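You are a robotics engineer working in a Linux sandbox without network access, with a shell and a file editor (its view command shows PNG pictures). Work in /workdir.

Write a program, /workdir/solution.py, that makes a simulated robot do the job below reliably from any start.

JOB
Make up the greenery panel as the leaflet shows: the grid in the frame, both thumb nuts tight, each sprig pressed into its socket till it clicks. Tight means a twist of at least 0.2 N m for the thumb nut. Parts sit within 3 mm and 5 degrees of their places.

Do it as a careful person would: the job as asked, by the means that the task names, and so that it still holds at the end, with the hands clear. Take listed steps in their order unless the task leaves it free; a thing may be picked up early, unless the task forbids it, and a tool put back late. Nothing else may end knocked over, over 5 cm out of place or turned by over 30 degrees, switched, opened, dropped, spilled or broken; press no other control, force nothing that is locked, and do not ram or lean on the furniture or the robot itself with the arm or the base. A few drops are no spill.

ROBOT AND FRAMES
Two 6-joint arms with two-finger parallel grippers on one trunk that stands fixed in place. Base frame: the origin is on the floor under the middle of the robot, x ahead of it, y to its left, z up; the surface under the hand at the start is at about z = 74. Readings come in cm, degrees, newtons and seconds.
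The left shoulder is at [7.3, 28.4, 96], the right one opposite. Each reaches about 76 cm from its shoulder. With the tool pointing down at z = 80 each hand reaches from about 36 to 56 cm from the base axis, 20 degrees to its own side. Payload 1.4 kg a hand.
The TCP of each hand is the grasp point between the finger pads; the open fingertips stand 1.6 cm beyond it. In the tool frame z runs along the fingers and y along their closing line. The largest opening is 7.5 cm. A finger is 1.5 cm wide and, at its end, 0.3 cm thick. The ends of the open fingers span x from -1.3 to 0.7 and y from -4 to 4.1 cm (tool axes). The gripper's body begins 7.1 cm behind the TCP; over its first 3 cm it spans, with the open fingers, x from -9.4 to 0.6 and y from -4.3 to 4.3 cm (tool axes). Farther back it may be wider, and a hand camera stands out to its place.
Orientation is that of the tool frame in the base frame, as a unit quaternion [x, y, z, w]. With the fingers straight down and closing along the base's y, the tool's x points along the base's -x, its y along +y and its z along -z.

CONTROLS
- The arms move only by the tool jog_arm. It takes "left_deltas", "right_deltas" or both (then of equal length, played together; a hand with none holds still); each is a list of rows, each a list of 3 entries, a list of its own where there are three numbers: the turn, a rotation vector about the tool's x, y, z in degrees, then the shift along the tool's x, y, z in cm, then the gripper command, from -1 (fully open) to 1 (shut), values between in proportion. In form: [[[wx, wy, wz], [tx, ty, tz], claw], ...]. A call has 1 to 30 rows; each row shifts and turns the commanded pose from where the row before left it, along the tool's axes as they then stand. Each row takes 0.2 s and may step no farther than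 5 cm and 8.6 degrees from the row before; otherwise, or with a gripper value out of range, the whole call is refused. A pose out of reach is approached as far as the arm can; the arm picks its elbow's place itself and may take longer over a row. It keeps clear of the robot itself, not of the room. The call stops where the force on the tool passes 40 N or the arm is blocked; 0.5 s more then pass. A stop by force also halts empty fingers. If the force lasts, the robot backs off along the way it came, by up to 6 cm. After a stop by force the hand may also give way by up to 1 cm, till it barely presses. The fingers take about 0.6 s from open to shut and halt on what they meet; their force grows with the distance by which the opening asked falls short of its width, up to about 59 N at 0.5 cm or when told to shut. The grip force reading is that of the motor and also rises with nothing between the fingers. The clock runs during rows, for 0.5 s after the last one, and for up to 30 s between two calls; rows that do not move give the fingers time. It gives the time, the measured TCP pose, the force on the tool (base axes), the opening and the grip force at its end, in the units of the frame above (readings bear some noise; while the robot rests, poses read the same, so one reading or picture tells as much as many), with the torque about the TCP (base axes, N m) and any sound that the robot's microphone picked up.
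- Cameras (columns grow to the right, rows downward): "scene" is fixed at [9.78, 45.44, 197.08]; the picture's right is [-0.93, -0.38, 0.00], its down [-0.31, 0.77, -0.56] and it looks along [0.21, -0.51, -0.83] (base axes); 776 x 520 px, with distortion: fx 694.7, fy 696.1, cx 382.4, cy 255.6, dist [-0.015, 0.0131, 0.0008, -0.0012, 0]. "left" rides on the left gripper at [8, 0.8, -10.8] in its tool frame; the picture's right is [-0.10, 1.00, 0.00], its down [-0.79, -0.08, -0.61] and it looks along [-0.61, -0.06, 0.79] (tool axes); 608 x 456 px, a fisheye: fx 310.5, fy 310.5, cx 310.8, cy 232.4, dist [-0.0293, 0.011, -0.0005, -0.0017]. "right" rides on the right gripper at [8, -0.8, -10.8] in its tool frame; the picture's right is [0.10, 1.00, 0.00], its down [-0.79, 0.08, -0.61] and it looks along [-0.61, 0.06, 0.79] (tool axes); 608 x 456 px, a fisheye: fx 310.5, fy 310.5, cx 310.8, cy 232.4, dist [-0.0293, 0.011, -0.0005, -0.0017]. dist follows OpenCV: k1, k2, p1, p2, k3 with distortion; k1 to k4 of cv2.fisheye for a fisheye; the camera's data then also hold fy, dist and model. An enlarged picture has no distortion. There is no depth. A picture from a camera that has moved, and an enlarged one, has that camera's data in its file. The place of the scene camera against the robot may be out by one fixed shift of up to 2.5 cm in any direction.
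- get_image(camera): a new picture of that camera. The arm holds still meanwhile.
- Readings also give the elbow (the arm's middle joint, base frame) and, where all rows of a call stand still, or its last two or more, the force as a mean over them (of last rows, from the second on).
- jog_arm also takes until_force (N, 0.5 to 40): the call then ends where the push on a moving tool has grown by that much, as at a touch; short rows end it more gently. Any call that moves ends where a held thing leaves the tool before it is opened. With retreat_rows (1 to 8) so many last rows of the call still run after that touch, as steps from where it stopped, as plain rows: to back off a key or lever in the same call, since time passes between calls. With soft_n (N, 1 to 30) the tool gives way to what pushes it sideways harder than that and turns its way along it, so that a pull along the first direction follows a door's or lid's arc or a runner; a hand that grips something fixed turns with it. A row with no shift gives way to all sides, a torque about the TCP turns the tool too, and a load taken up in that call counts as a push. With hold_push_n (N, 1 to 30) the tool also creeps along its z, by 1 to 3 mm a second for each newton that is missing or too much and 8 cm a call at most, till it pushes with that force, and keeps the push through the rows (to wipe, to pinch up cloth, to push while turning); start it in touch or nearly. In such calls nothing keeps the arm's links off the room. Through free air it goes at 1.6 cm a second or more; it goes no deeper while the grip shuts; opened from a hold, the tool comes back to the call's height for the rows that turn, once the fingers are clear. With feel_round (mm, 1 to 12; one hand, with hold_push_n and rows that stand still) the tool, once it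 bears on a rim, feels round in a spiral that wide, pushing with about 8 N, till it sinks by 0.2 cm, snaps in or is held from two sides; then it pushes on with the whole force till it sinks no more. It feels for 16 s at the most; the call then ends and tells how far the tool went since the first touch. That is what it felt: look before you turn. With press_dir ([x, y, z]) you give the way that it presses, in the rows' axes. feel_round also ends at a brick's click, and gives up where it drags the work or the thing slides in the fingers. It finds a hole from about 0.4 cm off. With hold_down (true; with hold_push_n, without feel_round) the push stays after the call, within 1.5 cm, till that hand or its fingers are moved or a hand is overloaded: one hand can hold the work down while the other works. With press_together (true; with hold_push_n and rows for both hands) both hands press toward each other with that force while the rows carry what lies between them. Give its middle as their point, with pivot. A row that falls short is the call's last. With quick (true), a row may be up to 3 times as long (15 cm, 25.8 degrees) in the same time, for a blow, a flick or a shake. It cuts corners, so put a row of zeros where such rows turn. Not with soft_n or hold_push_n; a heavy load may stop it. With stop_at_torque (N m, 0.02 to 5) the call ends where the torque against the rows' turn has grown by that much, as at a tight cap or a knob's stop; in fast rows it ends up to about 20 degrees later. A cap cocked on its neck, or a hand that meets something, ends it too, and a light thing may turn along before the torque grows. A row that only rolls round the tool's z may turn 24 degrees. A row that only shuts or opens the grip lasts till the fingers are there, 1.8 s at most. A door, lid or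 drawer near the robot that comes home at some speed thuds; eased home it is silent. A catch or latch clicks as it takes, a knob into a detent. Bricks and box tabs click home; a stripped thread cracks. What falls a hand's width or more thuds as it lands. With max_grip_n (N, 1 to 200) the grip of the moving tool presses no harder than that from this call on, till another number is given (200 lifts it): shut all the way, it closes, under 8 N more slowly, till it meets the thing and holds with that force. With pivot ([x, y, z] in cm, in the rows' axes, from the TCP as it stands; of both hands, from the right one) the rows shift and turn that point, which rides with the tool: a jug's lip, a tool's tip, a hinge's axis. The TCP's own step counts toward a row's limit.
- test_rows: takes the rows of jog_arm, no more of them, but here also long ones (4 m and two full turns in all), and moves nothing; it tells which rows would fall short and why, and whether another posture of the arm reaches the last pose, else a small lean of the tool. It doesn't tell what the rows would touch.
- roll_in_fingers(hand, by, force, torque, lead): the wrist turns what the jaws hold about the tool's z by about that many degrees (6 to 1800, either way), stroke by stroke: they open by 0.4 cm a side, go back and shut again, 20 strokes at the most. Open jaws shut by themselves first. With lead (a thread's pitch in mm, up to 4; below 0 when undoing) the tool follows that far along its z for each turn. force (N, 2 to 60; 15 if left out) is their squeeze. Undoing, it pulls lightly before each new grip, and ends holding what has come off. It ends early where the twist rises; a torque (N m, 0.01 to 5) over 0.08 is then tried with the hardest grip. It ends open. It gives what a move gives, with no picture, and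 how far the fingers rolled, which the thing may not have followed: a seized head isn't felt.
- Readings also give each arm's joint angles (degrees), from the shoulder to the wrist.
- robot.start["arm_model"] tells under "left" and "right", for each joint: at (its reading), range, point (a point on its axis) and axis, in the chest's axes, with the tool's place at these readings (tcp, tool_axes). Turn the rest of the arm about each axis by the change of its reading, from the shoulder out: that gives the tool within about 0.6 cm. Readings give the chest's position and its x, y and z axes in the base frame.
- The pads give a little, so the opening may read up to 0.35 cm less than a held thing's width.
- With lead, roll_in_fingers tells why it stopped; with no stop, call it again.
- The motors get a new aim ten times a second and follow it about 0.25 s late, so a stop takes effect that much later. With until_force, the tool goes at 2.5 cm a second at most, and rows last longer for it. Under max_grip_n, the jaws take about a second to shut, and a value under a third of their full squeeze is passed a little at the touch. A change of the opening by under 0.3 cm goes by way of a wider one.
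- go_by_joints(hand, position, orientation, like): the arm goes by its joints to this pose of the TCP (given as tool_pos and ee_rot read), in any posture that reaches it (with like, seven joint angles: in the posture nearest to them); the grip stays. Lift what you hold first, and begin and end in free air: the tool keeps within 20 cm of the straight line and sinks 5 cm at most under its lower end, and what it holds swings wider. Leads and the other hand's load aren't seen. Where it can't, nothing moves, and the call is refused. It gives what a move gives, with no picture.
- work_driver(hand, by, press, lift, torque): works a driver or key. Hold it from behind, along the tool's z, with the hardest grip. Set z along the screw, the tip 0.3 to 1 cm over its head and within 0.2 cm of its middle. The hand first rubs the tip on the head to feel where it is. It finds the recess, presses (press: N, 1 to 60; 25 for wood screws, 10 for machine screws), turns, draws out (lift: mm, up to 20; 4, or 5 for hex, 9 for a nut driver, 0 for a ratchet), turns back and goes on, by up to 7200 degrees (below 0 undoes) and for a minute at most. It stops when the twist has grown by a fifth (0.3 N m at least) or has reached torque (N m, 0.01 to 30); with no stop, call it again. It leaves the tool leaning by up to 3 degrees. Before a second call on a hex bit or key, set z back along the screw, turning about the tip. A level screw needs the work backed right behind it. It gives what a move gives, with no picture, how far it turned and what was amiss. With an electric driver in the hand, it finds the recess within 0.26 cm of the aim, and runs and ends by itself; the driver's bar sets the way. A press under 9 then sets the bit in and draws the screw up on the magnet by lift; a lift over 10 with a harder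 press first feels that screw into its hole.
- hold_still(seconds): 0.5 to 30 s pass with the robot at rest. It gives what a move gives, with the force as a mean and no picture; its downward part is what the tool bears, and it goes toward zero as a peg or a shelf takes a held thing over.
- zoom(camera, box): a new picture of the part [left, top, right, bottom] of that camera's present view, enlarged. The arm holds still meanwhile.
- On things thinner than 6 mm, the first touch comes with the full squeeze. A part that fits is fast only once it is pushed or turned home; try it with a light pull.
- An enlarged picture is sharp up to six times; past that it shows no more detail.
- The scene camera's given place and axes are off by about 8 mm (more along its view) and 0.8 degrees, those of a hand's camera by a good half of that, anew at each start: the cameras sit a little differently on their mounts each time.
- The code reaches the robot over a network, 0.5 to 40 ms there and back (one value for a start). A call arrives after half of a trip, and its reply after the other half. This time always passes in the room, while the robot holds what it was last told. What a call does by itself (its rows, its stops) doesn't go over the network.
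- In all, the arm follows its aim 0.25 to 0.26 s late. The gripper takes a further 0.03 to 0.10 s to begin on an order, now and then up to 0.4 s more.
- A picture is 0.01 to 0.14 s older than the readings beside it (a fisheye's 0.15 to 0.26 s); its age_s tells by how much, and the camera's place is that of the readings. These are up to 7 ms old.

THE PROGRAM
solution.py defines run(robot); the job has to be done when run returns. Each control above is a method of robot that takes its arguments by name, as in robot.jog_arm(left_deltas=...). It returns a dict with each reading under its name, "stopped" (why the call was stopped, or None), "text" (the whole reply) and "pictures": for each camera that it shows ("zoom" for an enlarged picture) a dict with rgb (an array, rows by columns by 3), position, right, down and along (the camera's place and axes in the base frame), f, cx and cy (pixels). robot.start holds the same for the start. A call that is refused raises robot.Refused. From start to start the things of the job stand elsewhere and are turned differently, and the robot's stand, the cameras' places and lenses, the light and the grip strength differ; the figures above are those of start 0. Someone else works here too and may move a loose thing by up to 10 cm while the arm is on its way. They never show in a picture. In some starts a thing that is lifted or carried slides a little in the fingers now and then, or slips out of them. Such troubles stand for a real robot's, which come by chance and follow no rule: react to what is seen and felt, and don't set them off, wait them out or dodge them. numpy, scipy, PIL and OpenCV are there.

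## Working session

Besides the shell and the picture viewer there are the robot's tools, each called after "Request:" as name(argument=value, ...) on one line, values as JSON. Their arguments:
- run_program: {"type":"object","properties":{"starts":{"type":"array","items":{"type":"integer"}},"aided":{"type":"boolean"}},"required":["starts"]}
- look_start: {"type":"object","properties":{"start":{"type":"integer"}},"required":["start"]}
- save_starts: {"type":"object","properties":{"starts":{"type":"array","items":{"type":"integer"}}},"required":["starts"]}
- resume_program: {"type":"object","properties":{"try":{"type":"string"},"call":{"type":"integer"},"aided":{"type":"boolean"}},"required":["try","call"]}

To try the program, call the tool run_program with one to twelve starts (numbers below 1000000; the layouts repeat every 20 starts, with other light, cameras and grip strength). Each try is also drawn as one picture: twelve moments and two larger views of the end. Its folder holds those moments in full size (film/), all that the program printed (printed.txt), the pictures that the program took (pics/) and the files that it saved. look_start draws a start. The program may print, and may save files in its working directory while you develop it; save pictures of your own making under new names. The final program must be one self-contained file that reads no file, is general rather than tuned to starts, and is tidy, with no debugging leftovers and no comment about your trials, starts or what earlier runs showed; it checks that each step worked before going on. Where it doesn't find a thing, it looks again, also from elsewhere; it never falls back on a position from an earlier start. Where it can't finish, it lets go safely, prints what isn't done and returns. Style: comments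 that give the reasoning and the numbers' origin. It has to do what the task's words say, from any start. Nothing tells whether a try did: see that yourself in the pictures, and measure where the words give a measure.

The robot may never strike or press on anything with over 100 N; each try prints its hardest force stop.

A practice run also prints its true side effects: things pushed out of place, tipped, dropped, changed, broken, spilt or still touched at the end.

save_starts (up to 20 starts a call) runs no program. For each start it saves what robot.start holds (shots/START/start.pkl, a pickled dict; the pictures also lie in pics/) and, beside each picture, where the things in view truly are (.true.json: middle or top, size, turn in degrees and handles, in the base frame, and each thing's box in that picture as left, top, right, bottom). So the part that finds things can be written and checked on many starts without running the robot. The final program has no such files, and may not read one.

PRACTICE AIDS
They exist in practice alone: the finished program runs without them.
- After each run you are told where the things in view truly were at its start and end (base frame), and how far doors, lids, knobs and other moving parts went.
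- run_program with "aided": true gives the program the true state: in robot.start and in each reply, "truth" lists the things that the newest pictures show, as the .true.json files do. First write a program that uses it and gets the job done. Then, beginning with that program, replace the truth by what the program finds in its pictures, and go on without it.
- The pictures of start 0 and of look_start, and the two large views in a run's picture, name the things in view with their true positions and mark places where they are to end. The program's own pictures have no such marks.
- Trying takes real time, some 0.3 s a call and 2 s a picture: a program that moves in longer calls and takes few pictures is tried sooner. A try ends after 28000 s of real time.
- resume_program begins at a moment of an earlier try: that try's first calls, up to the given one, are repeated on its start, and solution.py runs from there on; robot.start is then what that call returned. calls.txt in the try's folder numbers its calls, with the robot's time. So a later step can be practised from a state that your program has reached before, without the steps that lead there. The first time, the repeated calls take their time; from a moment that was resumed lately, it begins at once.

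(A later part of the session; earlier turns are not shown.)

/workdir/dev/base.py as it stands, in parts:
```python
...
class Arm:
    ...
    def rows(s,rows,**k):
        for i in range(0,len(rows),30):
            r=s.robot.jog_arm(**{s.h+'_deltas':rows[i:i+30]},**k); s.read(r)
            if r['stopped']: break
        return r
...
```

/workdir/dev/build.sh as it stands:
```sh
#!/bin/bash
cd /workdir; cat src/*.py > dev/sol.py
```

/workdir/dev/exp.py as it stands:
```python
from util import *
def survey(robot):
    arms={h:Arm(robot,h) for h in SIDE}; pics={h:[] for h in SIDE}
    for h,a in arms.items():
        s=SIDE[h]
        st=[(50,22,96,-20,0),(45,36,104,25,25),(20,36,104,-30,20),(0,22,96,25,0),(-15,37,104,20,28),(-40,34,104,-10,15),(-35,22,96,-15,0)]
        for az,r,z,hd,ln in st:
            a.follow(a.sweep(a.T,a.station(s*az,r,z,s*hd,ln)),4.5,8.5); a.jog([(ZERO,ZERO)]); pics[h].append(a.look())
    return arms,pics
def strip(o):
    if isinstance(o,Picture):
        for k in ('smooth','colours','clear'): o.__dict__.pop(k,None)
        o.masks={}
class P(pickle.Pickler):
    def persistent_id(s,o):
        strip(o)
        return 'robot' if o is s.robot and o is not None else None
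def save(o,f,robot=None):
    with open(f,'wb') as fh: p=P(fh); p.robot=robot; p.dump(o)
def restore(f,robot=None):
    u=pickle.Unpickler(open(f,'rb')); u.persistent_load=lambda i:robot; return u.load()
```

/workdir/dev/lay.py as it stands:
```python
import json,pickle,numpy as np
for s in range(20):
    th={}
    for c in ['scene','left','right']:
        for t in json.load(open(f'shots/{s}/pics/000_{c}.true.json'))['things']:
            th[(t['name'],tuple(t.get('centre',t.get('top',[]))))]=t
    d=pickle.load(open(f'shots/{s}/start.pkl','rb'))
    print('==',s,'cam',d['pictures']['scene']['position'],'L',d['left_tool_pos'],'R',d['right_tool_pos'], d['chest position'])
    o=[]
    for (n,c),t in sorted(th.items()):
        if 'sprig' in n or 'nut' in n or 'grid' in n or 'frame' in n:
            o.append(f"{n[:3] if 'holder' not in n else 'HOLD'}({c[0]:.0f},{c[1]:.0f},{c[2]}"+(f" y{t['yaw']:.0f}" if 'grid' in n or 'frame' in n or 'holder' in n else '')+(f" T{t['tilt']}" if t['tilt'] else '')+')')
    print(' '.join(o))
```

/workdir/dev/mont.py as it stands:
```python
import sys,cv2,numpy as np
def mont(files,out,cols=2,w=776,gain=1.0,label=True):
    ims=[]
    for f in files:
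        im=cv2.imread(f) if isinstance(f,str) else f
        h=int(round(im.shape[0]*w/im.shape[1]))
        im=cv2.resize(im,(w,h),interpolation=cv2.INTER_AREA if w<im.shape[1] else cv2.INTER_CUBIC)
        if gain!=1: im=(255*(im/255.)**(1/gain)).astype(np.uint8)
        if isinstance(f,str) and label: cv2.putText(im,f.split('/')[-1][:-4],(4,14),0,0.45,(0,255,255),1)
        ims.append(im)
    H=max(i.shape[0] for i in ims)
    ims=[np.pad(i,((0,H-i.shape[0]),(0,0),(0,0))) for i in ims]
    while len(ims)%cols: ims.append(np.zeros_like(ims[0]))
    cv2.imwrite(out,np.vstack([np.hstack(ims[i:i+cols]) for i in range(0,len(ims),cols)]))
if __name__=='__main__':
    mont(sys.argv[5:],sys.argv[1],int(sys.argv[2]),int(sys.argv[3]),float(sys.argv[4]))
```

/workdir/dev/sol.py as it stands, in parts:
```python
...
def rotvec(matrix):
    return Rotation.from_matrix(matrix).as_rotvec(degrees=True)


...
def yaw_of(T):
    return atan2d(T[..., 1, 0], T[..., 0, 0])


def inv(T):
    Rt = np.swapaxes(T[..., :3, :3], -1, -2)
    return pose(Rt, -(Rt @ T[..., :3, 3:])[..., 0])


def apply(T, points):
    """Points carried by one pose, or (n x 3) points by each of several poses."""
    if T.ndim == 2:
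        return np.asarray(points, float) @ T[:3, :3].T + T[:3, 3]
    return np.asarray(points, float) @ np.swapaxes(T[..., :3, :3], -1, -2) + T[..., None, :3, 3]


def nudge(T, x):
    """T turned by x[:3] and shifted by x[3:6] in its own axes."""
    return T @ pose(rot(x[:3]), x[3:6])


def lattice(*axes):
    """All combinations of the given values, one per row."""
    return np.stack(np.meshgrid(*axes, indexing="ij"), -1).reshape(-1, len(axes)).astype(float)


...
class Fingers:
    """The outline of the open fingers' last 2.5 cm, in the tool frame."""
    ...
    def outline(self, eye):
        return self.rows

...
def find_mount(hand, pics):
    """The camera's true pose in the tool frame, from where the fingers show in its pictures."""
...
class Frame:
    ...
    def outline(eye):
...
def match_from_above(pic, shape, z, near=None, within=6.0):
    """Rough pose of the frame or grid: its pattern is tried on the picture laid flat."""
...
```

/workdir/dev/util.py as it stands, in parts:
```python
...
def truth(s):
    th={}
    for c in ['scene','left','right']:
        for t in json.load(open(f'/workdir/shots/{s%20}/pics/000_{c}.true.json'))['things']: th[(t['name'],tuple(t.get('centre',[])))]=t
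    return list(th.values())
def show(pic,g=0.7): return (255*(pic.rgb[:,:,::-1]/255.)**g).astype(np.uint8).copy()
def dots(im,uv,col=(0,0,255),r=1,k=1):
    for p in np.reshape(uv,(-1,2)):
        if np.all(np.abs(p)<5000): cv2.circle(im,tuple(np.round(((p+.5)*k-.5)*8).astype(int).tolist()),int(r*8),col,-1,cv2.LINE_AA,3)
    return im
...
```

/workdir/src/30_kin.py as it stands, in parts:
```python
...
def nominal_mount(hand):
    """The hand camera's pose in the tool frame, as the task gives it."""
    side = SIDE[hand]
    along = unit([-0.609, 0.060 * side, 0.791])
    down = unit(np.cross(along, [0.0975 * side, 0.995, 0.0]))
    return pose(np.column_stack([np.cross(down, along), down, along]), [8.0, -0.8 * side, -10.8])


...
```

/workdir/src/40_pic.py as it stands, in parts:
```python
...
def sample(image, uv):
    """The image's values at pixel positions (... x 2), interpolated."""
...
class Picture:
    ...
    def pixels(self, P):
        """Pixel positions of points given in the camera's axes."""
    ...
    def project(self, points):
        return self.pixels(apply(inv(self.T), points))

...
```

```bash
cd /workdir; python3 dev/lay.py; ls runs/006_start0 runs/006_start0/pics; python3 dev/mont.py view/a.png 4 480 1.3 $(ls runs/006_start0/pics/*.png | tail -14)
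```

```text
== 0 cam [  9.78  45.44 197.08] L [27.24, -1.82, 95.8] R [15.87, -53.9, 97.97] [-0.02, -0.0, 96.01]
box(19,-61,76.7) box(22,-36,76.7) box(43,-56,77.1) box(53,-43,76.7) lat(34,8,74.9 y166) pur(41,-46,76.0 T48) pur(55,-61,76.7) HOLD(35,-53,74.8 y-90) thu(46,-8,75.0) thu(53,-20,75.0) whi(18,-51,76.7) yel(23,-24,76.7) yel(28,-68,76.8 T140) yel(43,-64,76.7) yel(55,-52,76.7)
== 1 cam [ -17.83 -120.05  212.46] L [27.41, -1.46, 95.78] R [28.71, -37.7, 100.06] [-0.0, 0.0, 96.01]
box(27,-51,77.1) box(34,-58,76.7) box(56,-43,76.7) box(58,-58,76.7) lat(37,7,74.9 y-143) pur(36,-43,76.8 T38) pur(49,-59,76.7) HOLD(40,-48,74.8 y-90) thu(21,-46,75.0) thu(57,-31,75.0) wal(44,-23,75.3 y-90) whi(26,-20,76.7) yel(27,-45,77.1) yel(27,-28,76.7) yel(43,-51,77.1) yel(65,-46,76.7)
== 2 cam [ -30.02 -143.05  181.54] L [27.06, -4.47, 95.8] R [29.64, -44.99, 95.75] [-0.0, 0.0, 96.0]
box(27,-51,77.1) box(35,-58,76.7) box(58,-38,76.7) box(60,-53,76.7) lat(48,14,74.9 y4) pur(25,-59,76.7) pur(48,-59,76.7) HOLD(40,-48,74.8 y-90) thu(26,-17,75.0) thu(27,-30,75.0) whi(36,-42,76.7) yel(22,-45,76.7) yel(24,-37,76.7) yel(31,-24,76.7) yel(58,-46,76.7)
== 3 cam [ -46.43 -127.9   191.86] L [27.09, -3.11, 95.83] R [18.61, -62.97, 95.79] [0.01, -0.01, 95.98]
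box(29,-62,76.7) box(30,-40,76.7) box(30,-28,76.7) box(44,-65,76.7) lat(48,7,74.9 y1) pur(38,-47,76.2 T91) pur(38,-63,76.7) HOLD(45,-53,74.8 y-90) thu(29,-34,75.0) thu(40,-10,75.0) whi(35,-21,76.7) yel(31,-47,76.7) yel(42,-56,77.1) yel(62,-63,76.7) yel(70,-55,76.7)
== 4 cam [-26.76  50.64 182.54] L [27.31, -0.44, 95.8] R [27.5, -34.19, 100.21] [-0.0, -0.0, 96.01]
box(32,-36,77.1) box(35,-45,76.7) box(48,-36,77.1) box(48,-30,77.1) lat(48,20,74.9 y-2) pur(43,-30,77.1) pur(46,-44,76.7) HOLD(40,-33,74.8 y-90) thu(28,4,75.0) thu(29,-15,75.0) wal(44,-8,75.3 y-90) whi(24,-23,76.7) yel(24,-38,76.7) yel(32,-26,76.7) yel(38,-36,77.1) yel(57,-36,76.7)
== 5 cam [  -6.64 -133.22  193.88] L [27.24, -1.44, 95.81] R [28.3, -34.89, 100.76] [-0.02, 0.01, 96.0]
box(24,-30,76.7) box(32,-41,77.1) box(45,-32,76.7) box(62,-45,76.7) lat(41,16,74.9 y-1) pur(28,-20,76.7) pur(32,-35,77.1) HOLD(40,-38,74.8 y-90) thu(24,4,75.0) thu(26,-12,75.0) wal(44,-13,75.3 y-90) whi(38,-35,77.1) yel(27,-50,76.7) yel(34,-50,76.7) yel(43,-44,76.7) yel(56,-36,76.7)
== 6 cam [-22.13  51.57 174.87] L [27.25, -3.58, 95.79] R [18.75, -62.74, 95.73] [0.01, -0.01, 96.0]
box(23,-56,76.7) box(32,-49,77.1) box(48,-42,77.1) box(62,-55,76.7) lat(33,10,74.9 y77) pur(32,-42,77.1) pur(43,-42,77.1) thu(28,-11,75.0) thu(31,-34,75.0) whi(32,-56,76.7) yel(25,-35,76.7) yel(30,-24,76.7) yel(39,-58,76.7) yel(52,-54,76.7)
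== 7 cam [ 11.5   52.23 189.48] L [27.2, -2.21, 95.79] R [30.44, -38.08, 95.79] [-0.0, -0.0, 95.99]
box(44,-45,76.7) box(52,-43,76.7) box(52,-27,76.7) box(53,-36,77.1) lat(47,22,74.9 y-4) pur(30,-42,76.7) pur(71,-39,76.7) HOLD(45,-33,74.8 y-90) thu(32,3,75.0) thu(63,-11,75.0) whi(37,-44,76.7) yel(32,-30,77.1) yel(33,-22,76.7) yel(48,-36,77.1) yel(71,-33,76.7 T135)
== 8 cam [  3.03 -75.31 150.4 ] L [27.23, -2.61, 95.78] R [30.31, -34.59, 95.74] [0.0, 0.01, 96.01]
box(29,-51,76.7) box(36,-52,76.7) box(61,-55,76.7) box(63,-24,76.7) lat(48,14,74.9 y156) pur(44,-55,76.7) pur(48,-40,77.1) HOLD(45,-43,74.8 y-90) thu(28,-7,75.0) thu(32,-16,75.0) wal(49,-18,75.3 y-90) whi(33,-31,76.8 T136) yel(26,-42,76.7) yel(30,-28,76.7) yel(53,-55,76.7) yel(65,-43,76.7)
== 9 cam [  5.52 -69.07 188.42] L [27.38, 1.88, 95.77] R [26.85, -28.9, 101.98] [-0.01, -0.0, 96.0]
box(23,-39,76.7) box(32,-31,77.1) box(33,-38,76.7) box(51,-34,76.7) lat(39,24,74.9 y7) pur(34,-22,76.7) pur(46,-22,76.7) HOLD(40,-28,74.8 y-90) thu(24,-4,75.0) thu(31,-10,75.0) wal(44,-3,75.3 y-90) whi(42,-39,76.7) yel(25,-28,76.6 T22) yel(43,-31,77.1) yel(54,-25,77.1) yel(66,-25,76.7)
== 10 cam [-30.82 -82.32 219.27] L [27.14, -2.85, 95.85] R [27.84, -27.98, 95.75] [0.01, 0.0, 96.02]
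box(28,-31,76.7) box(37,-36,77.1) box(53,-36,77.1) box(65,-34,76.7) lat(44,23,74.9 y128) pur(32,-23,76.7) pur(55,-44,76.7) HOLD(45,-33,74.8 y-90) thu(31,1,75.0) thu(36,-14,75.0) wal(49,-8,75.3 y-90) whi(42,-30,77.1) yel(42,-36,77.1) yel(43,-45,76.7) yel(51,-26,76.0 T48) yel(59,-30,77.1)
== 11 cam [  18.02 -104.24  138.9 ] L [27.02, -4.65, 95.81] R [15.9, -53.89, 99.73] [0.0, 0.01, 96.01]
box(32,-59,76.7) box(39,-46,76.2 T90) box(47,-64,76.7) box(53,-56,77.1) lat(46,4,74.9 y134) pur(30,-28,76.7) pur(62,-67,76.7) thu(25,-14,75.0) thu(63,-43,75.0) wal(49,-28,75.3 y-90) whi(54,-65,76.7) yel(32,-41,76.7) yel(33,-20,76.7) yel(42,-56,77.1) yel(65,-57,76.7)
== 12 cam [  7.59 -86.82 154.84] L [27.25, -2.11, 95.83] R [28.61, -34.01, 100.28] [-0.0, -0.01, 96.01]
box(34,-42,76.7) box(44,-63,76.7) box(64,-43,76.7) box(68,-55,76.7) lat(42,9,74.9 y-29) pur(30,-21,76.7) pur(66,-64,76.7) HOLD(45,-53,74.8 y-90) thu(36,-22,75.0) thu(42,-10,75.0) wal(49,-28,75.3 y-90) whi(63,-33,76.7) yel(26,-40,76.7) yel(29,-55,76.7) yel(33,-64,76.7) yel(51,-66,76.7)
== 13 cam [-22.84  49.5  177.99] L [27.23, -0.82, 95.8] R [15.81, -53.83, 99.48] [-0.0, 0.0, 95.97]
box(26,-23,76.7) box(32,-51,77.1) box(56,-44,76.7) box(58,-33,76.7) lat(48,8,74.9 y-5) pur(30,-42,76.7) pur(37,-58,76.7) HOLD(40,-48,74.8 y-90) thu(29,-31,75.0) thu(30,-7,75.0) whi(39,-42,76.7) yel(28,-59,76.7) yel(38,-51,77.1) yel(55,-61,76.7) yel(55,-54,76.7)
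== 14 cam [  7.81  77.18 113.48] L [27.42, 0.36, 95.81] R [22.39, -60.92, 95.72] [0.01, -0.01, 95.98]
box(32,-36,77.1) box(53,-45,76.7) box(60,-27,76.7) box(61,-42,76.7) lat(46,26,74.9 y-106) pur(39,-27,76.7) pur(52,-27,75.7 T57) thu(30,2,75.0) thu(35,8,75.0) whi(31,-45,76.7) yel(28,-23,76.7) yel(44,-45,76.7) yel(44,-39,76.7) yel(74,-34,76.7)
== 15 cam [ 15.74  26.88 164.35] L [26.95, -4.78, 95.78] R [18.68, -62.48, 95.81] [-0.01, 0.0, 96.0]
box(21,-38,76.7) box(22,-56,77.1) box(34,-62,76.7) box(62,-50,76.7) lat(42,7,74.9 y-88) pur(27,-50,77.1) pur(38,-50,77.1) HOLD(35,-53,74.8 y-90) thu(24,-32,75.0) thu(39,-9,75.0) whi(21,-63,76.7) yel(18,-48,76.7) yel(24,-21,76.7) yel(40,-65,76.7) yel(60,-58,76.7)
== 16 cam [ 12.96  22.98 184.7 ] L [26.93, 4.32, 98.36] R [27.9, -57.34, 95.82] [0.01, -0.01, 96.01]
box(37,-30,77.1) box(44,-37,76.7) box(54,-31,77.1) box(54,-24,77.1) lat(53,33,74.9 y76) pur(43,-24,77.1) pur(63,-7,76.7) thu(31,-14,75.0) thu(32,13,75.0) whi(36,-19,76.8 T136) yel(36,-38,76.7) yel(53,-39,76.7) yel(59,-24,77.1) yel(68,-34,76.7)
== 17 cam [ 17.45 -67.27 155.29] L [27.4, -1.2, 95.79] R [26.28, -33.48, 95.73] [0.01, 0.01, 96.02]
box(25,-47,76.7) box(48,-41,77.1) box(48,-35,77.1) box(65,-40,76.7) lat(41,22,74.9 y-13) pur(56,-33,76.7) pur(58,-40,76.7) HOLD(40,-38,74.8 y-90) thu(29,-6,75.0) thu(58,-1,75.0) wal(44,-13,75.3 y-90) whi(40,-31,76.7) yel(25,-31,76.7) yel(28,-21,76.7) yel(34,-47,76.7) yel(52,-49,76.7)
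== 18 cam [-36.83  91.13 199.29] L [27.2, -2.15, 95.85] R [15.79, -54.35, 98.24] [0.01, 0.01, 96.01]
box(27,-51,77.1) box(37,-42,76.7) box(48,-45,77.1) box(61,-58,76.7) lat(41,12,74.9 y137) pur(30,-31,76.7) pur(34,-59,76.7) thu(24,-27,75.0) thu(29,-9,75.0) wal(44,-23,75.3 y-90) whi(23,-58,76.7) yel(27,-39,76.7) yel(29,-20,76.7) yel(47,-59,76.7) yel(56,-47,76.7)
== 19 cam [ 37.79 -60.22 163.41] L [33.55, 21.05, 97.96] R [28.02, -43.36, 98.08] [-0.01, -0.0, 96.0]
box(42,-16,76.7) box(52,-14,77.1) box(67,-8,76.7) box(73,-2,76.7) lat(22,49,74.9 y40) pur(32,-0,76.7) pur(55,-1,77.1) thu(24,4,75.0) thu(56,-18,75.0) wal(40,15,75.3 y-45) whi(74,13,76.7) yel(36,-11,76.7) yel(40,-2,76.7 T180) yel(60,-6,77.1) yel(61,-14,76.7)
runs/006_start0:
calls.txt
film
film.png
pics
printed.txt
solution.py
survey.pkl

runs/006_start0/pics:
000_left.json
000_left.png
000_right.json
000_right.png
000_scene.json
000_scene.png
001_left.json
001_left.png
002_right.json
002_right.png
005_left.json
005_left.png
009_left.json
009_left.png
012_left.json
012_left.png
016_left.json
016_left.png
019_left.json
019_left.png
023_left.json
023_left.png
026_left.json
026_left.png
030_right.json
030_right.png
033_right.json
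033_right.png
037_right.json
037_right.png
040_right.json
040_right.png
044_right.json
044_right.png
047_right.json
047_right.png
051_right.json
051_right.png
```

View /workdir/view/a.png

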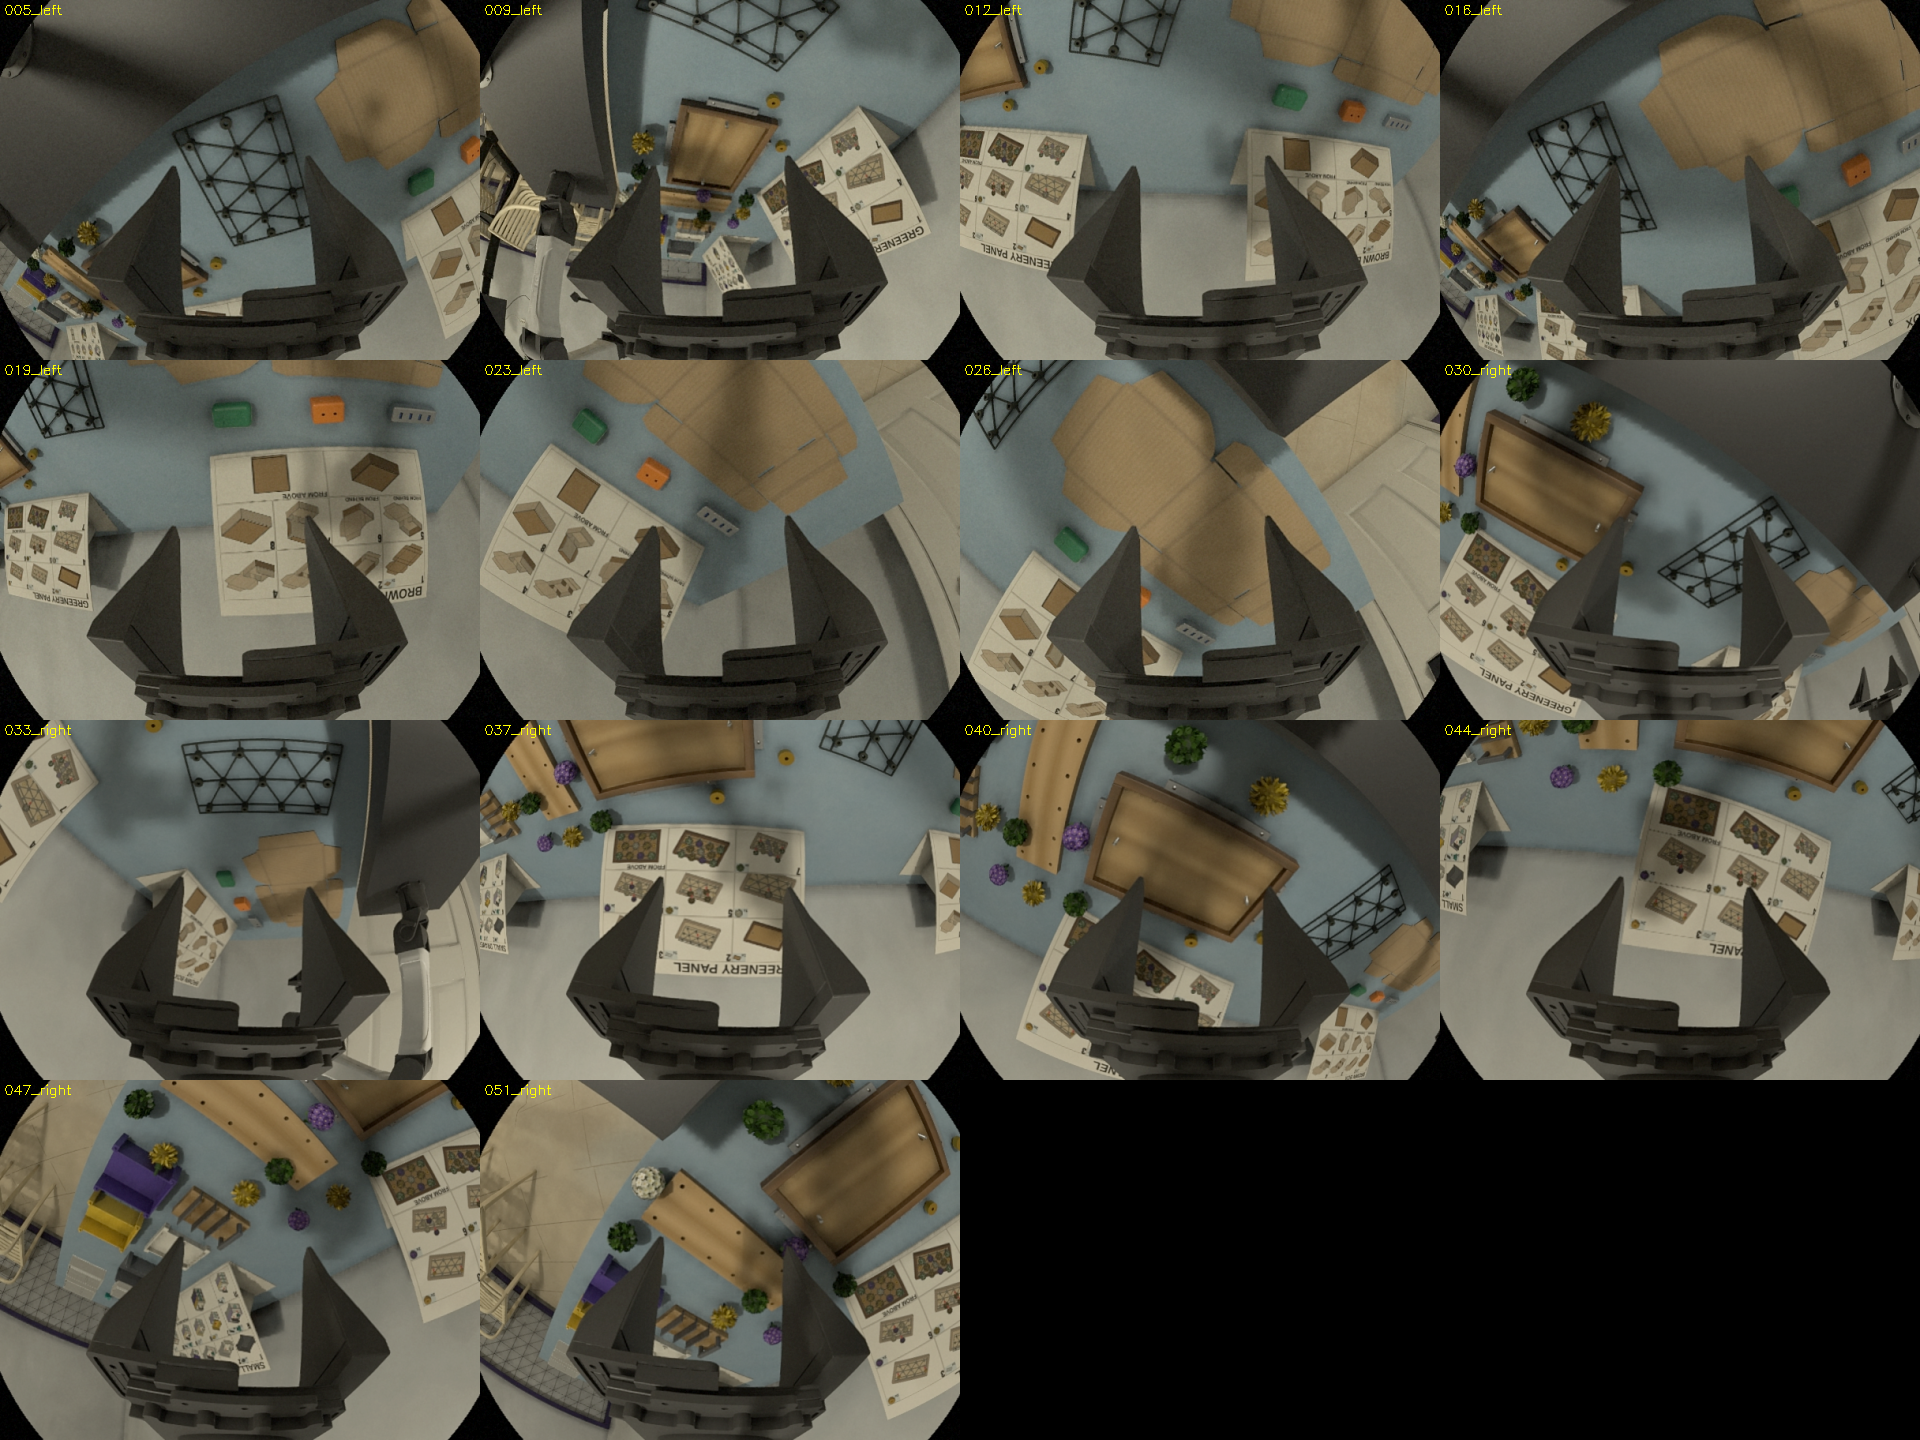

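View /workdir/start0/pics/000_scene.png

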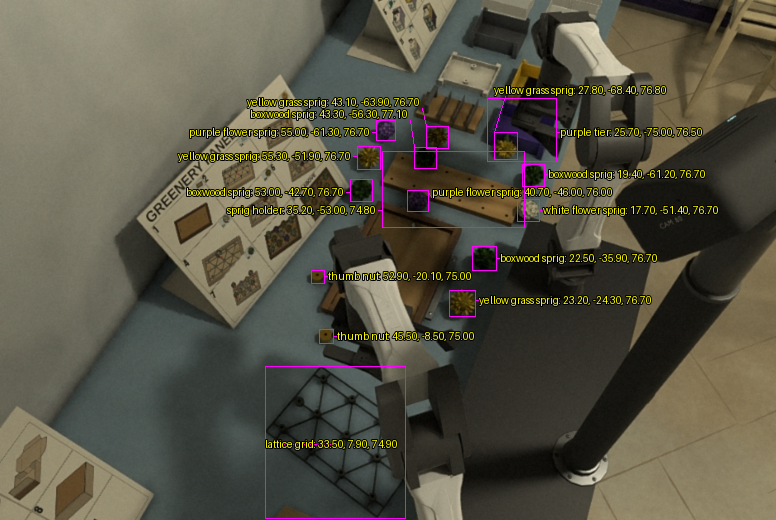

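```bash
cd /workdir; dev/build.sh; cat > dev/t2.py <<'E'
from exp import *
ims=[]
for s in (0,8,11,19):
    arms,pics=restore(f'/workdir/runs/006_start{s}/survey.pkl')
    for h,a in arms.items():
        t=time.time(); M=find_mount(h,pics[h]); N=nominal_mount(h)
        print(s,h,None if M is None else (M[:3,3]-N[:3,3],rotvec(M[:3,:3]@N[:3,:3].T)),round(time.time()-t,1))
        if M is not None:
            p=pics[h][3]; im=cv2.resize(show(p),None,fx=3,fy=3,interpolation=cv2.INTER_CUBIC)
            dots(im,p.pixels(apply(inv(M),Fingers(p.gap).rows[:,0])),k=3); ims.append(im[540:860,550:1350])
mont(ims,'/workdir/view/a.png',2,800)
E
cd dev; python3 t2.py
```

```text
0 left (array([0.06, 0.2 , 0.57]), array([-0.  ,  0.  , -0.53])) 0.5
0 right (array([0.5 , 0.02, 0.01]), array([0. , 0. , 0.2])) 0.5
8 left (array([-0.23,  0.04,  0.66]), array([ 0. ,  0. , -0.6])) 0.3
8 right (array([-0.44,  0.46,  0.79]), array([0.  , 0.  , 0.68])) 0.4
11 left (array([ 0.82, -0.02, -0.74]), array([ 0. ,  0. , -0.5])) 0.4
11 right (array([-0.24,  0.55,  0.31]), array([-0.  ,  0.  , -0.36])) 0.4
19 left (array([0.23, 0.46, 0.21]), array([ 0.  , -0.  ,  0.17])) 0.3
19 right (array([ 0.36, -0.01, -0.28]), array([-0.  ,  0.  ,  0.26])) 0.3
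```

View /workdir/view/a.png

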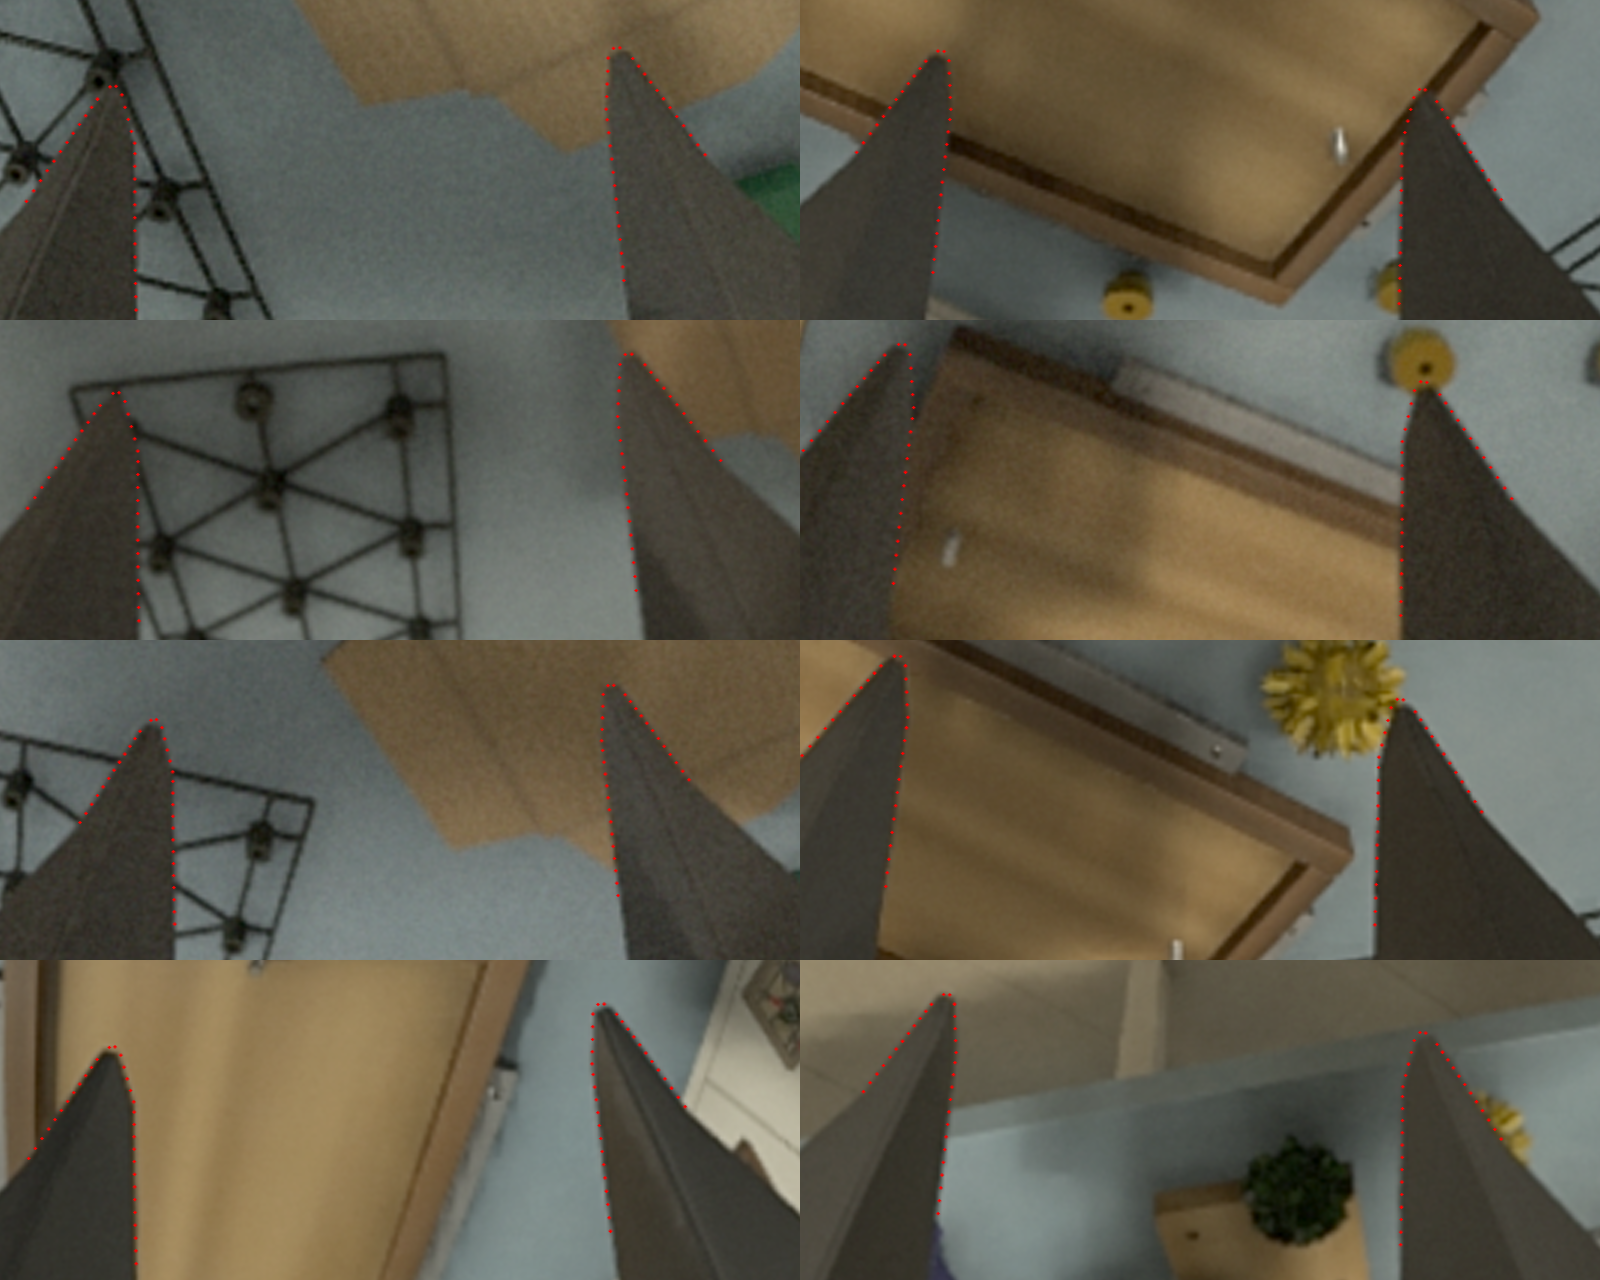

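```bash
cd /workdir; cat > dev/t2.py <<'E'
from exp import *
ims=[]
for s in map(int,sys.argv[1:]):
    arms,pics=restore(f'/workdir/runs/006_start{s}/survey.pkl')
    print([(t['name'][:3],t['centre'],t['yaw']) for t in truth(s) if 'frame' in t['name'] or 'grid' in t['name']])
    for h,a in arms.items():
        a.errors.mount_at_tips=find_mount(h,pics[h])
        for i,p in enumerate(pics[h]):
            im=show(p); use=False
            for shape in (Frame,Grid):
                t=time.time(); g=match_from_above(p,shape,TABLE); t1=time.time()-t
                f=Fit([p],shape,lambda x:nudge(g,x),[3,3,3,2,2,2],(1.5,1.0,.6,.35,.2))
                print(s,h,i,shape.__name__,g[:2,3],round(yaw_of(g)),f.T[:3,3],rotvec(f.T[:3,:3]@g[:3,:3].T),f.count,round(f.support,2),round(t1,2),round(time.time()-t,2))
                if f.count>60:
                    use=True; dots(im,p.project(apply(f.T,shape.outline(apply(inv(f.T),p.T[:3,3]))[:,0])),r=0.6)
            if use: cv2.putText(im,f'{s}{h}{i}',(5,20),0,.6,(0,255,255)); ims.append(im)
mont(ims[:9],'/workdir/view/a.png',3,608)
E
cd dev; python3 t2.py 8
```

```text
[('lat', [47.7, 14.0, 74.9], 156.0), ('wal', [49.2, -18.0, 75.3], -90.0)]
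8 left 0 Frame [43. 48.] 60 [41.77 46.96 74.49] [ 2.11  0.21 -1.05] 9 0.05 0.07 0.09
8 left 0 Grid [43. 17.] 156 [43.11 16.96 74.36] [-2.    2.35 -0.28] 115 0.38 0.12 0.14
8 left 1 Frame [ 48.5 -15.5] 88 [ 49.3  -17.26  71.79] [-0.71 -1.87  1.95] 72 0.27 0.08 0.09
8 left 1 Grid [52.5  5.5] 0 [51.94  5.85 75.15] [ 1.02  5.45 -2.21] 58 0.15 0.12 0.13
8 left 2 Frame [ 47.5 -15.5] 88 [ 48.29 -16.08  71.85] [-1.79  1.39  1.14] 93 0.38 0.08 0.09
8 left 2 Grid [46. 15.] 156 [46.55 14.96 73.32] [ 1.01  2.09 -0.02] 359 0.92 0.12 0.14
8 left 3 Frame [41.5 53. ] 80 [40.62 51.76 74.82] [-4.95  3.25 -0.  ] 32 0.12 0.07 0.09
8 left 3 Grid [46. 15.] 156 [46.62 14.45 73.13] [ 0.65  2.26 -0.19] 344 0.86 0.12 0.14
8 left 4 Frame [ 48. -16.] 88 [ 48.83 -17.72  72.17] [-0.88  1.34  2.71] 79 0.4 0.07 0.09
8 left 4 Grid [46.  14.5] 156 [46.78 13.68 73.25] [-0.05  1.88  0.04] 375 0.89 0.12 0.14
8 left 5 Frame [37.5 68.5] 88 [37.67 69.24 73.98] [-5.48  2.34  1.66] 26 0.1 0.07 0.09
8 left 5 Grid [53.5 65.5] 0 [53.82 64.96 74.57] [1.1  1.6  1.57] 23 0.05 0.13 0.14
8 left 6 Frame [39. 47.] 96 [37.51 47.02 75.88] [ 0.43 -1.52 -5.89] 38 0.14 0.08 0.1
8 left 6 Grid [46.  13.5] 156 [46.61 12.91 73.23] [-0.2   2.35 -0.17] 308 0.82 0.13 0.15
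8 right 0 Frame [ 49.  -16.5] 92 [ 47.89 -16.05  74.69] [-4.77  1.84  1.69] 56 0.24 0.08 0.09
8 right 0 Grid [47.5 16. ] 160 [46.83 15.63 74.51] [-0.21 -1.34 -1.48] 137 0.79 0.13 0.14
8 right 1 Frame [42.5 47.5] 76 [42.39 44.04 75.33] [ 0.41  1.   -0.57] 20 0.06 0.08 0.09
8 right 1 Grid [49.  15.5] 160 [48.48 14.81 74.88] [ 0.1  -2.19 -2.03] 412 0.88 0.13 0.14
8 right 2 Frame [ 50.5 -19. ] 92 [ 49.66 -18.45  74.27] [-2.87  0.96  0.77] 93 0.31 0.08 0.1
8 right 2 Grid [46.5 13. ] 160 [47.05 13.36 73.28] [-1.54 -0.95 -1.72] 374 0.91 0.12 0.14
8 right 3 Frame [ 49.  -17.5] 92 [ 50.8  -16.57  71.37] [-0.37 -5.49  1.91] 95 0.52 0.07 0.09
8 right 3 Grid [39.  15.5] 160 [39.13 15.71 73.72] [-1.84 -0.36 -0.77] 78 0.26 0.12 0.13
8 right 4 Frame [ 48.5 -20. ] 96 [ 48.86 -19.41  72.49] [-2.16  0.02 -3.84] 146 0.57 0.07 0.09
8 right 4 Grid [52.   7.5] 160 [52.33  9.68 72.11] [-2.79 -0.42 -2.01] 153 0.37 0.12 0.14
8 right 5 Frame [ 47.5 -34.5] 96 [ 49.18 -34.28  71.27] [-4.55  2.24 -3.77] 57 0.25 0.07 0.09
8 right 5 Grid [ 55.  -63.5] 176 [ 55.48 -63.43  73.43] [-1.28 -0.83 -0.88] 26 0.06 0.12 0.14
8 right 6 Frame [ 46.5 -18.5] 96 [ 50.2  -17.05  69.19] [-1.85 -6.02 -3.21] 117 0.57 0.07 0.08
8 right 6 Grid [ 30. -22.] 92 [ 29.98 -22.02  73.99] [-0.22 -1.32  2.85] 59 0.18 0.12 0.13
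```

View /workdir/view/a.png

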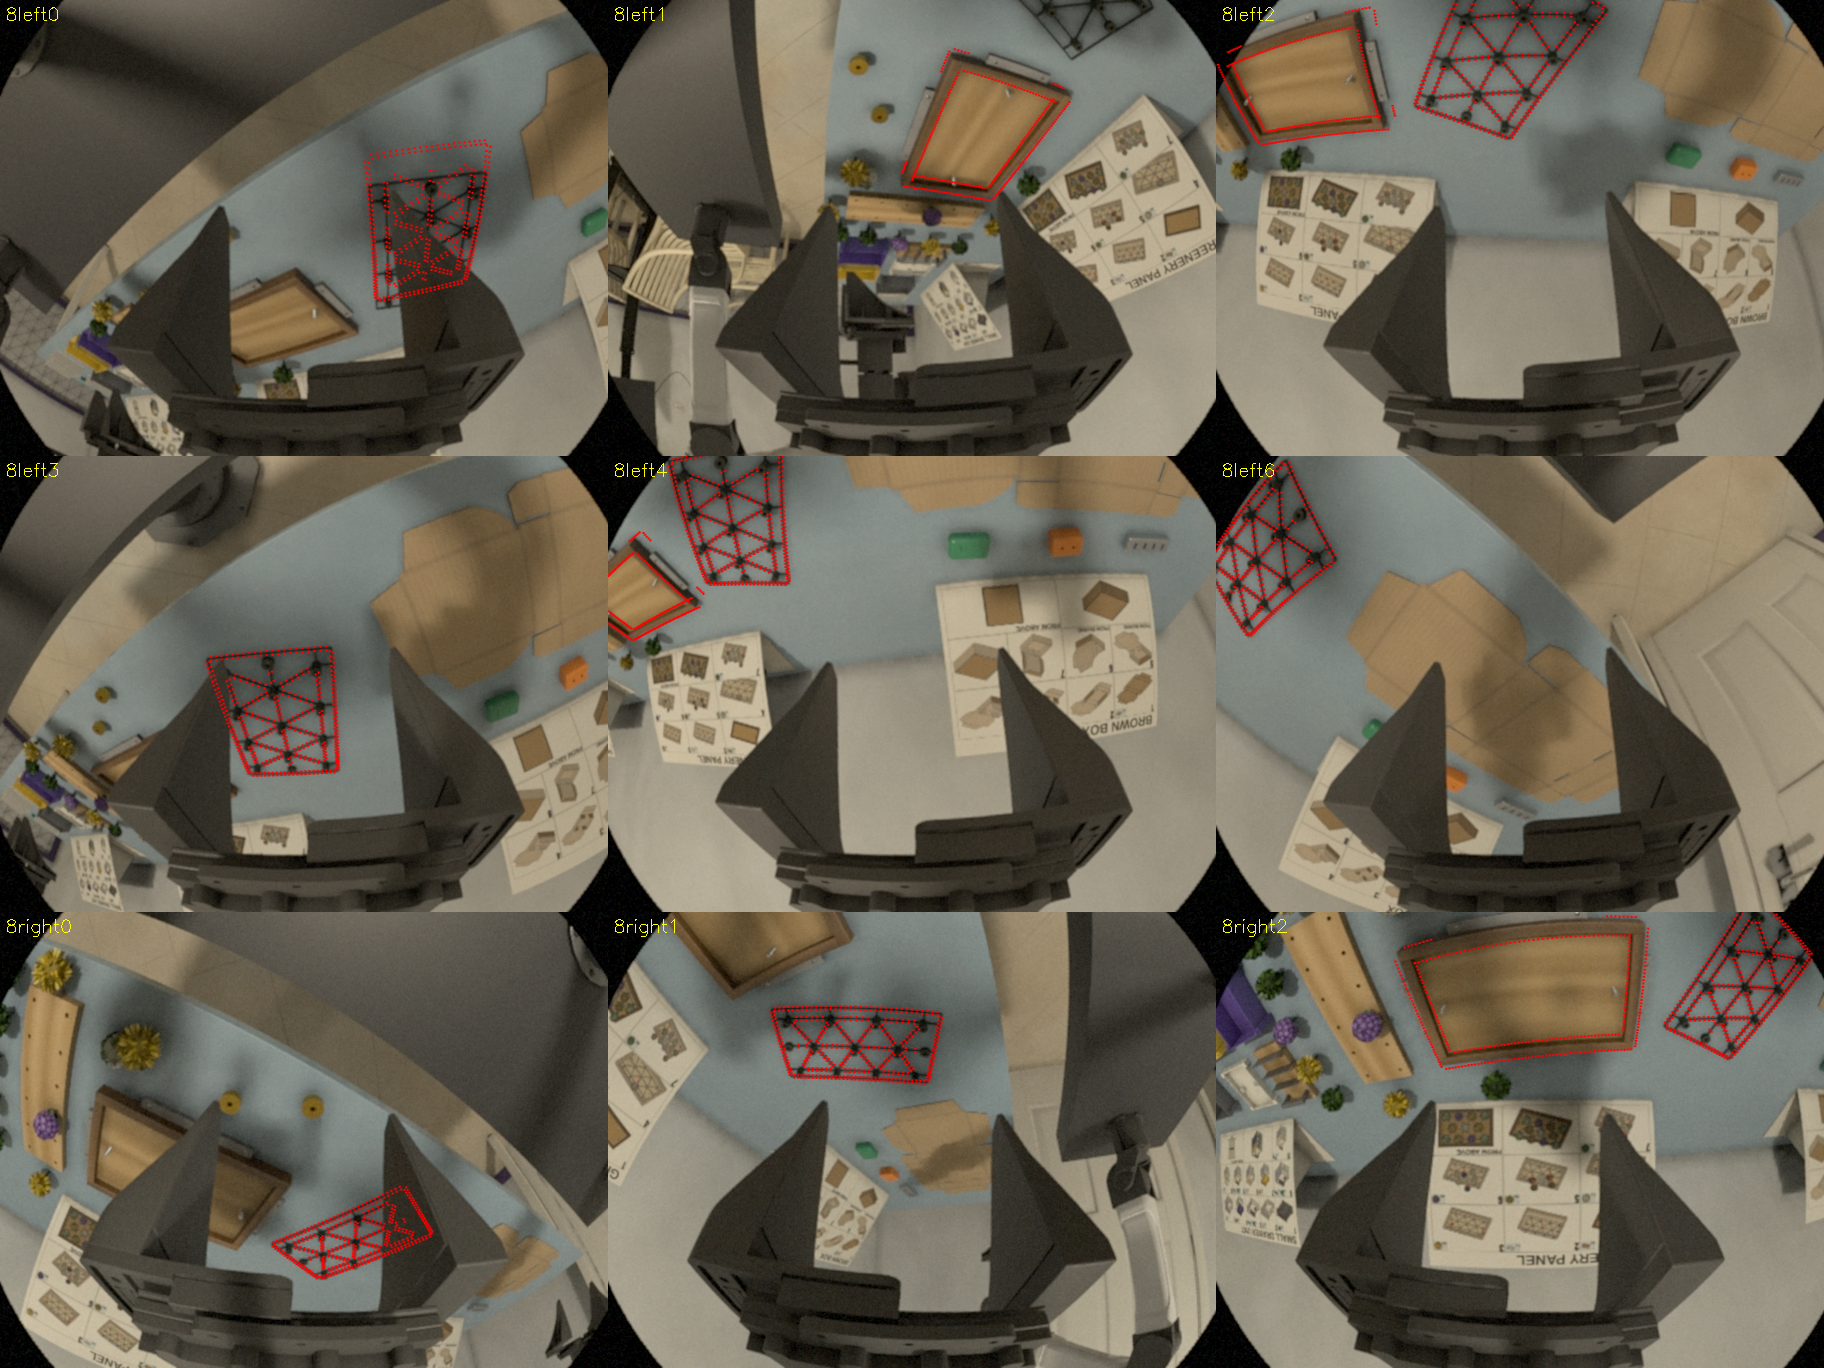

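```bash
cd /workdir; cat > dev/t2.py <<'E'
from exp import *
ims=[]
for s,h,i in ((0,'right',3),(0,'right',6),(11,'right',2),(11,'right',4)):
    arms,pics=restore(f'/workdir/runs/006_start{s}/survey.pkl')
    a=arms[h]; a.errors.mount_at_tips=find_mount(h,pics[h]); p=pics[h][i]
    g=match_from_above(p,Frame,TABLE)
    xs=np.arange(-18,18,.04); ys=np.arange(13,-13,-.04)
    P=apply(g,lattice(xs,ys,[2.7])).reshape(len(xs),len(ys),3).transpose(1,0,2)
    im=sample(show(p,.6),p.project(P)); ims.append(im); print(apply(inv(g),p.T[:3,3]))
mont(ims,'/workdir/view/a.png',2,900)
E
cd dev; python3 t2.py; grep -h -A12 "wal" ../shots/8/pics/000_scene.true.json | head -30 | tr -d '\n ' | cut -c1-1500
```

```text
[-5.68 17.6  32.85]
[-9.73 20.87 32.99]
[10.71 20.78 37.1 ]
[-12.71  21.58  35.54]
{"time_s":0.0,"things":[{"name":"latticegrid","centre":[47.7,14.0,74.9],"size":[25.5,16.1,1.8],"yaw":156.0,"tilt":0,"foot_top_z":[74.0,75.8],"box":[170,122,309,199]},{"name":"thumbnut","centre":[28.2,-7.3,75.0],"size":[2.5,2.5,2.0],"yaw":143.0,"tilt":0,"foot_top_z":[74.0,76.0],"box":[201,253,219,271]},{"name":"thumbnut","centre":[32.5,-15.7,75.0],"size":[2.5,2.5,2.0],"yaw":-112.0,"tilt":0,"foot_top_z":[74.0,76.0],"box":[253,267,271,285]},{"name":"boxwoodsprig","centre":[35.8,-52.1,76.7],"size":[4.3,4.3,5.5],"yaw":-176.0,"tilt":0,"foot_top_z":[74.0,79.5],"box":[428,383,467,422]},{"name":"purpleflowersprig","centre":[47.9,-39.7,77.1],"size":[4.3,4.3,5.5],"yaw":-90.0,"tilt":0,"foot_top_z":[74.4,79.9],"box":[425,283,456,314]},{"name":"yellowgrasssprig","centre":[52.6,-55.3,76.7],"size":[4.3,4.3,5.5],"yaw":-6.0,"tilt":0,"foot_top_z":[74.0,79.5],"box":[525,325,562,362]},{"name":"boxwoodsprig","centre":[60.7,-55.1,76.7],"size":[4.3,4.3,5.5],"yaw":123.0,"tilt":0,"foot_top_z":[74.0,79.5],"box":[557,295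,593,328]},{"name":"yellowgrasssprig","centre":[26.1,-42.2,76.7],"size":[4.3,4.3,5.5],"yaw":-70.0,"tilt":0,"foot_top_z":[74.0,79.5],"box":[321,380,362,420]},{"name":"whiteflowersprig","centre":[32.7,-30.8,76.8],"size":[4.3,4.3,5.5],"yaw":150.0,"tilt":136,"foot_top_z":[72.9,80.6],"box":[310,310,343,341]},{"name":"yellowgrasssprig","centre":[64.6,-42.6,76.7],"size":[4.3,4.3,5.5],"yaw":86.0,"tilt":0,"foot_top_z":[74.0,79.5],"box":[506,237,540,270]},{"name":"boxwoodsprig","centre":[28.8,-51.
```

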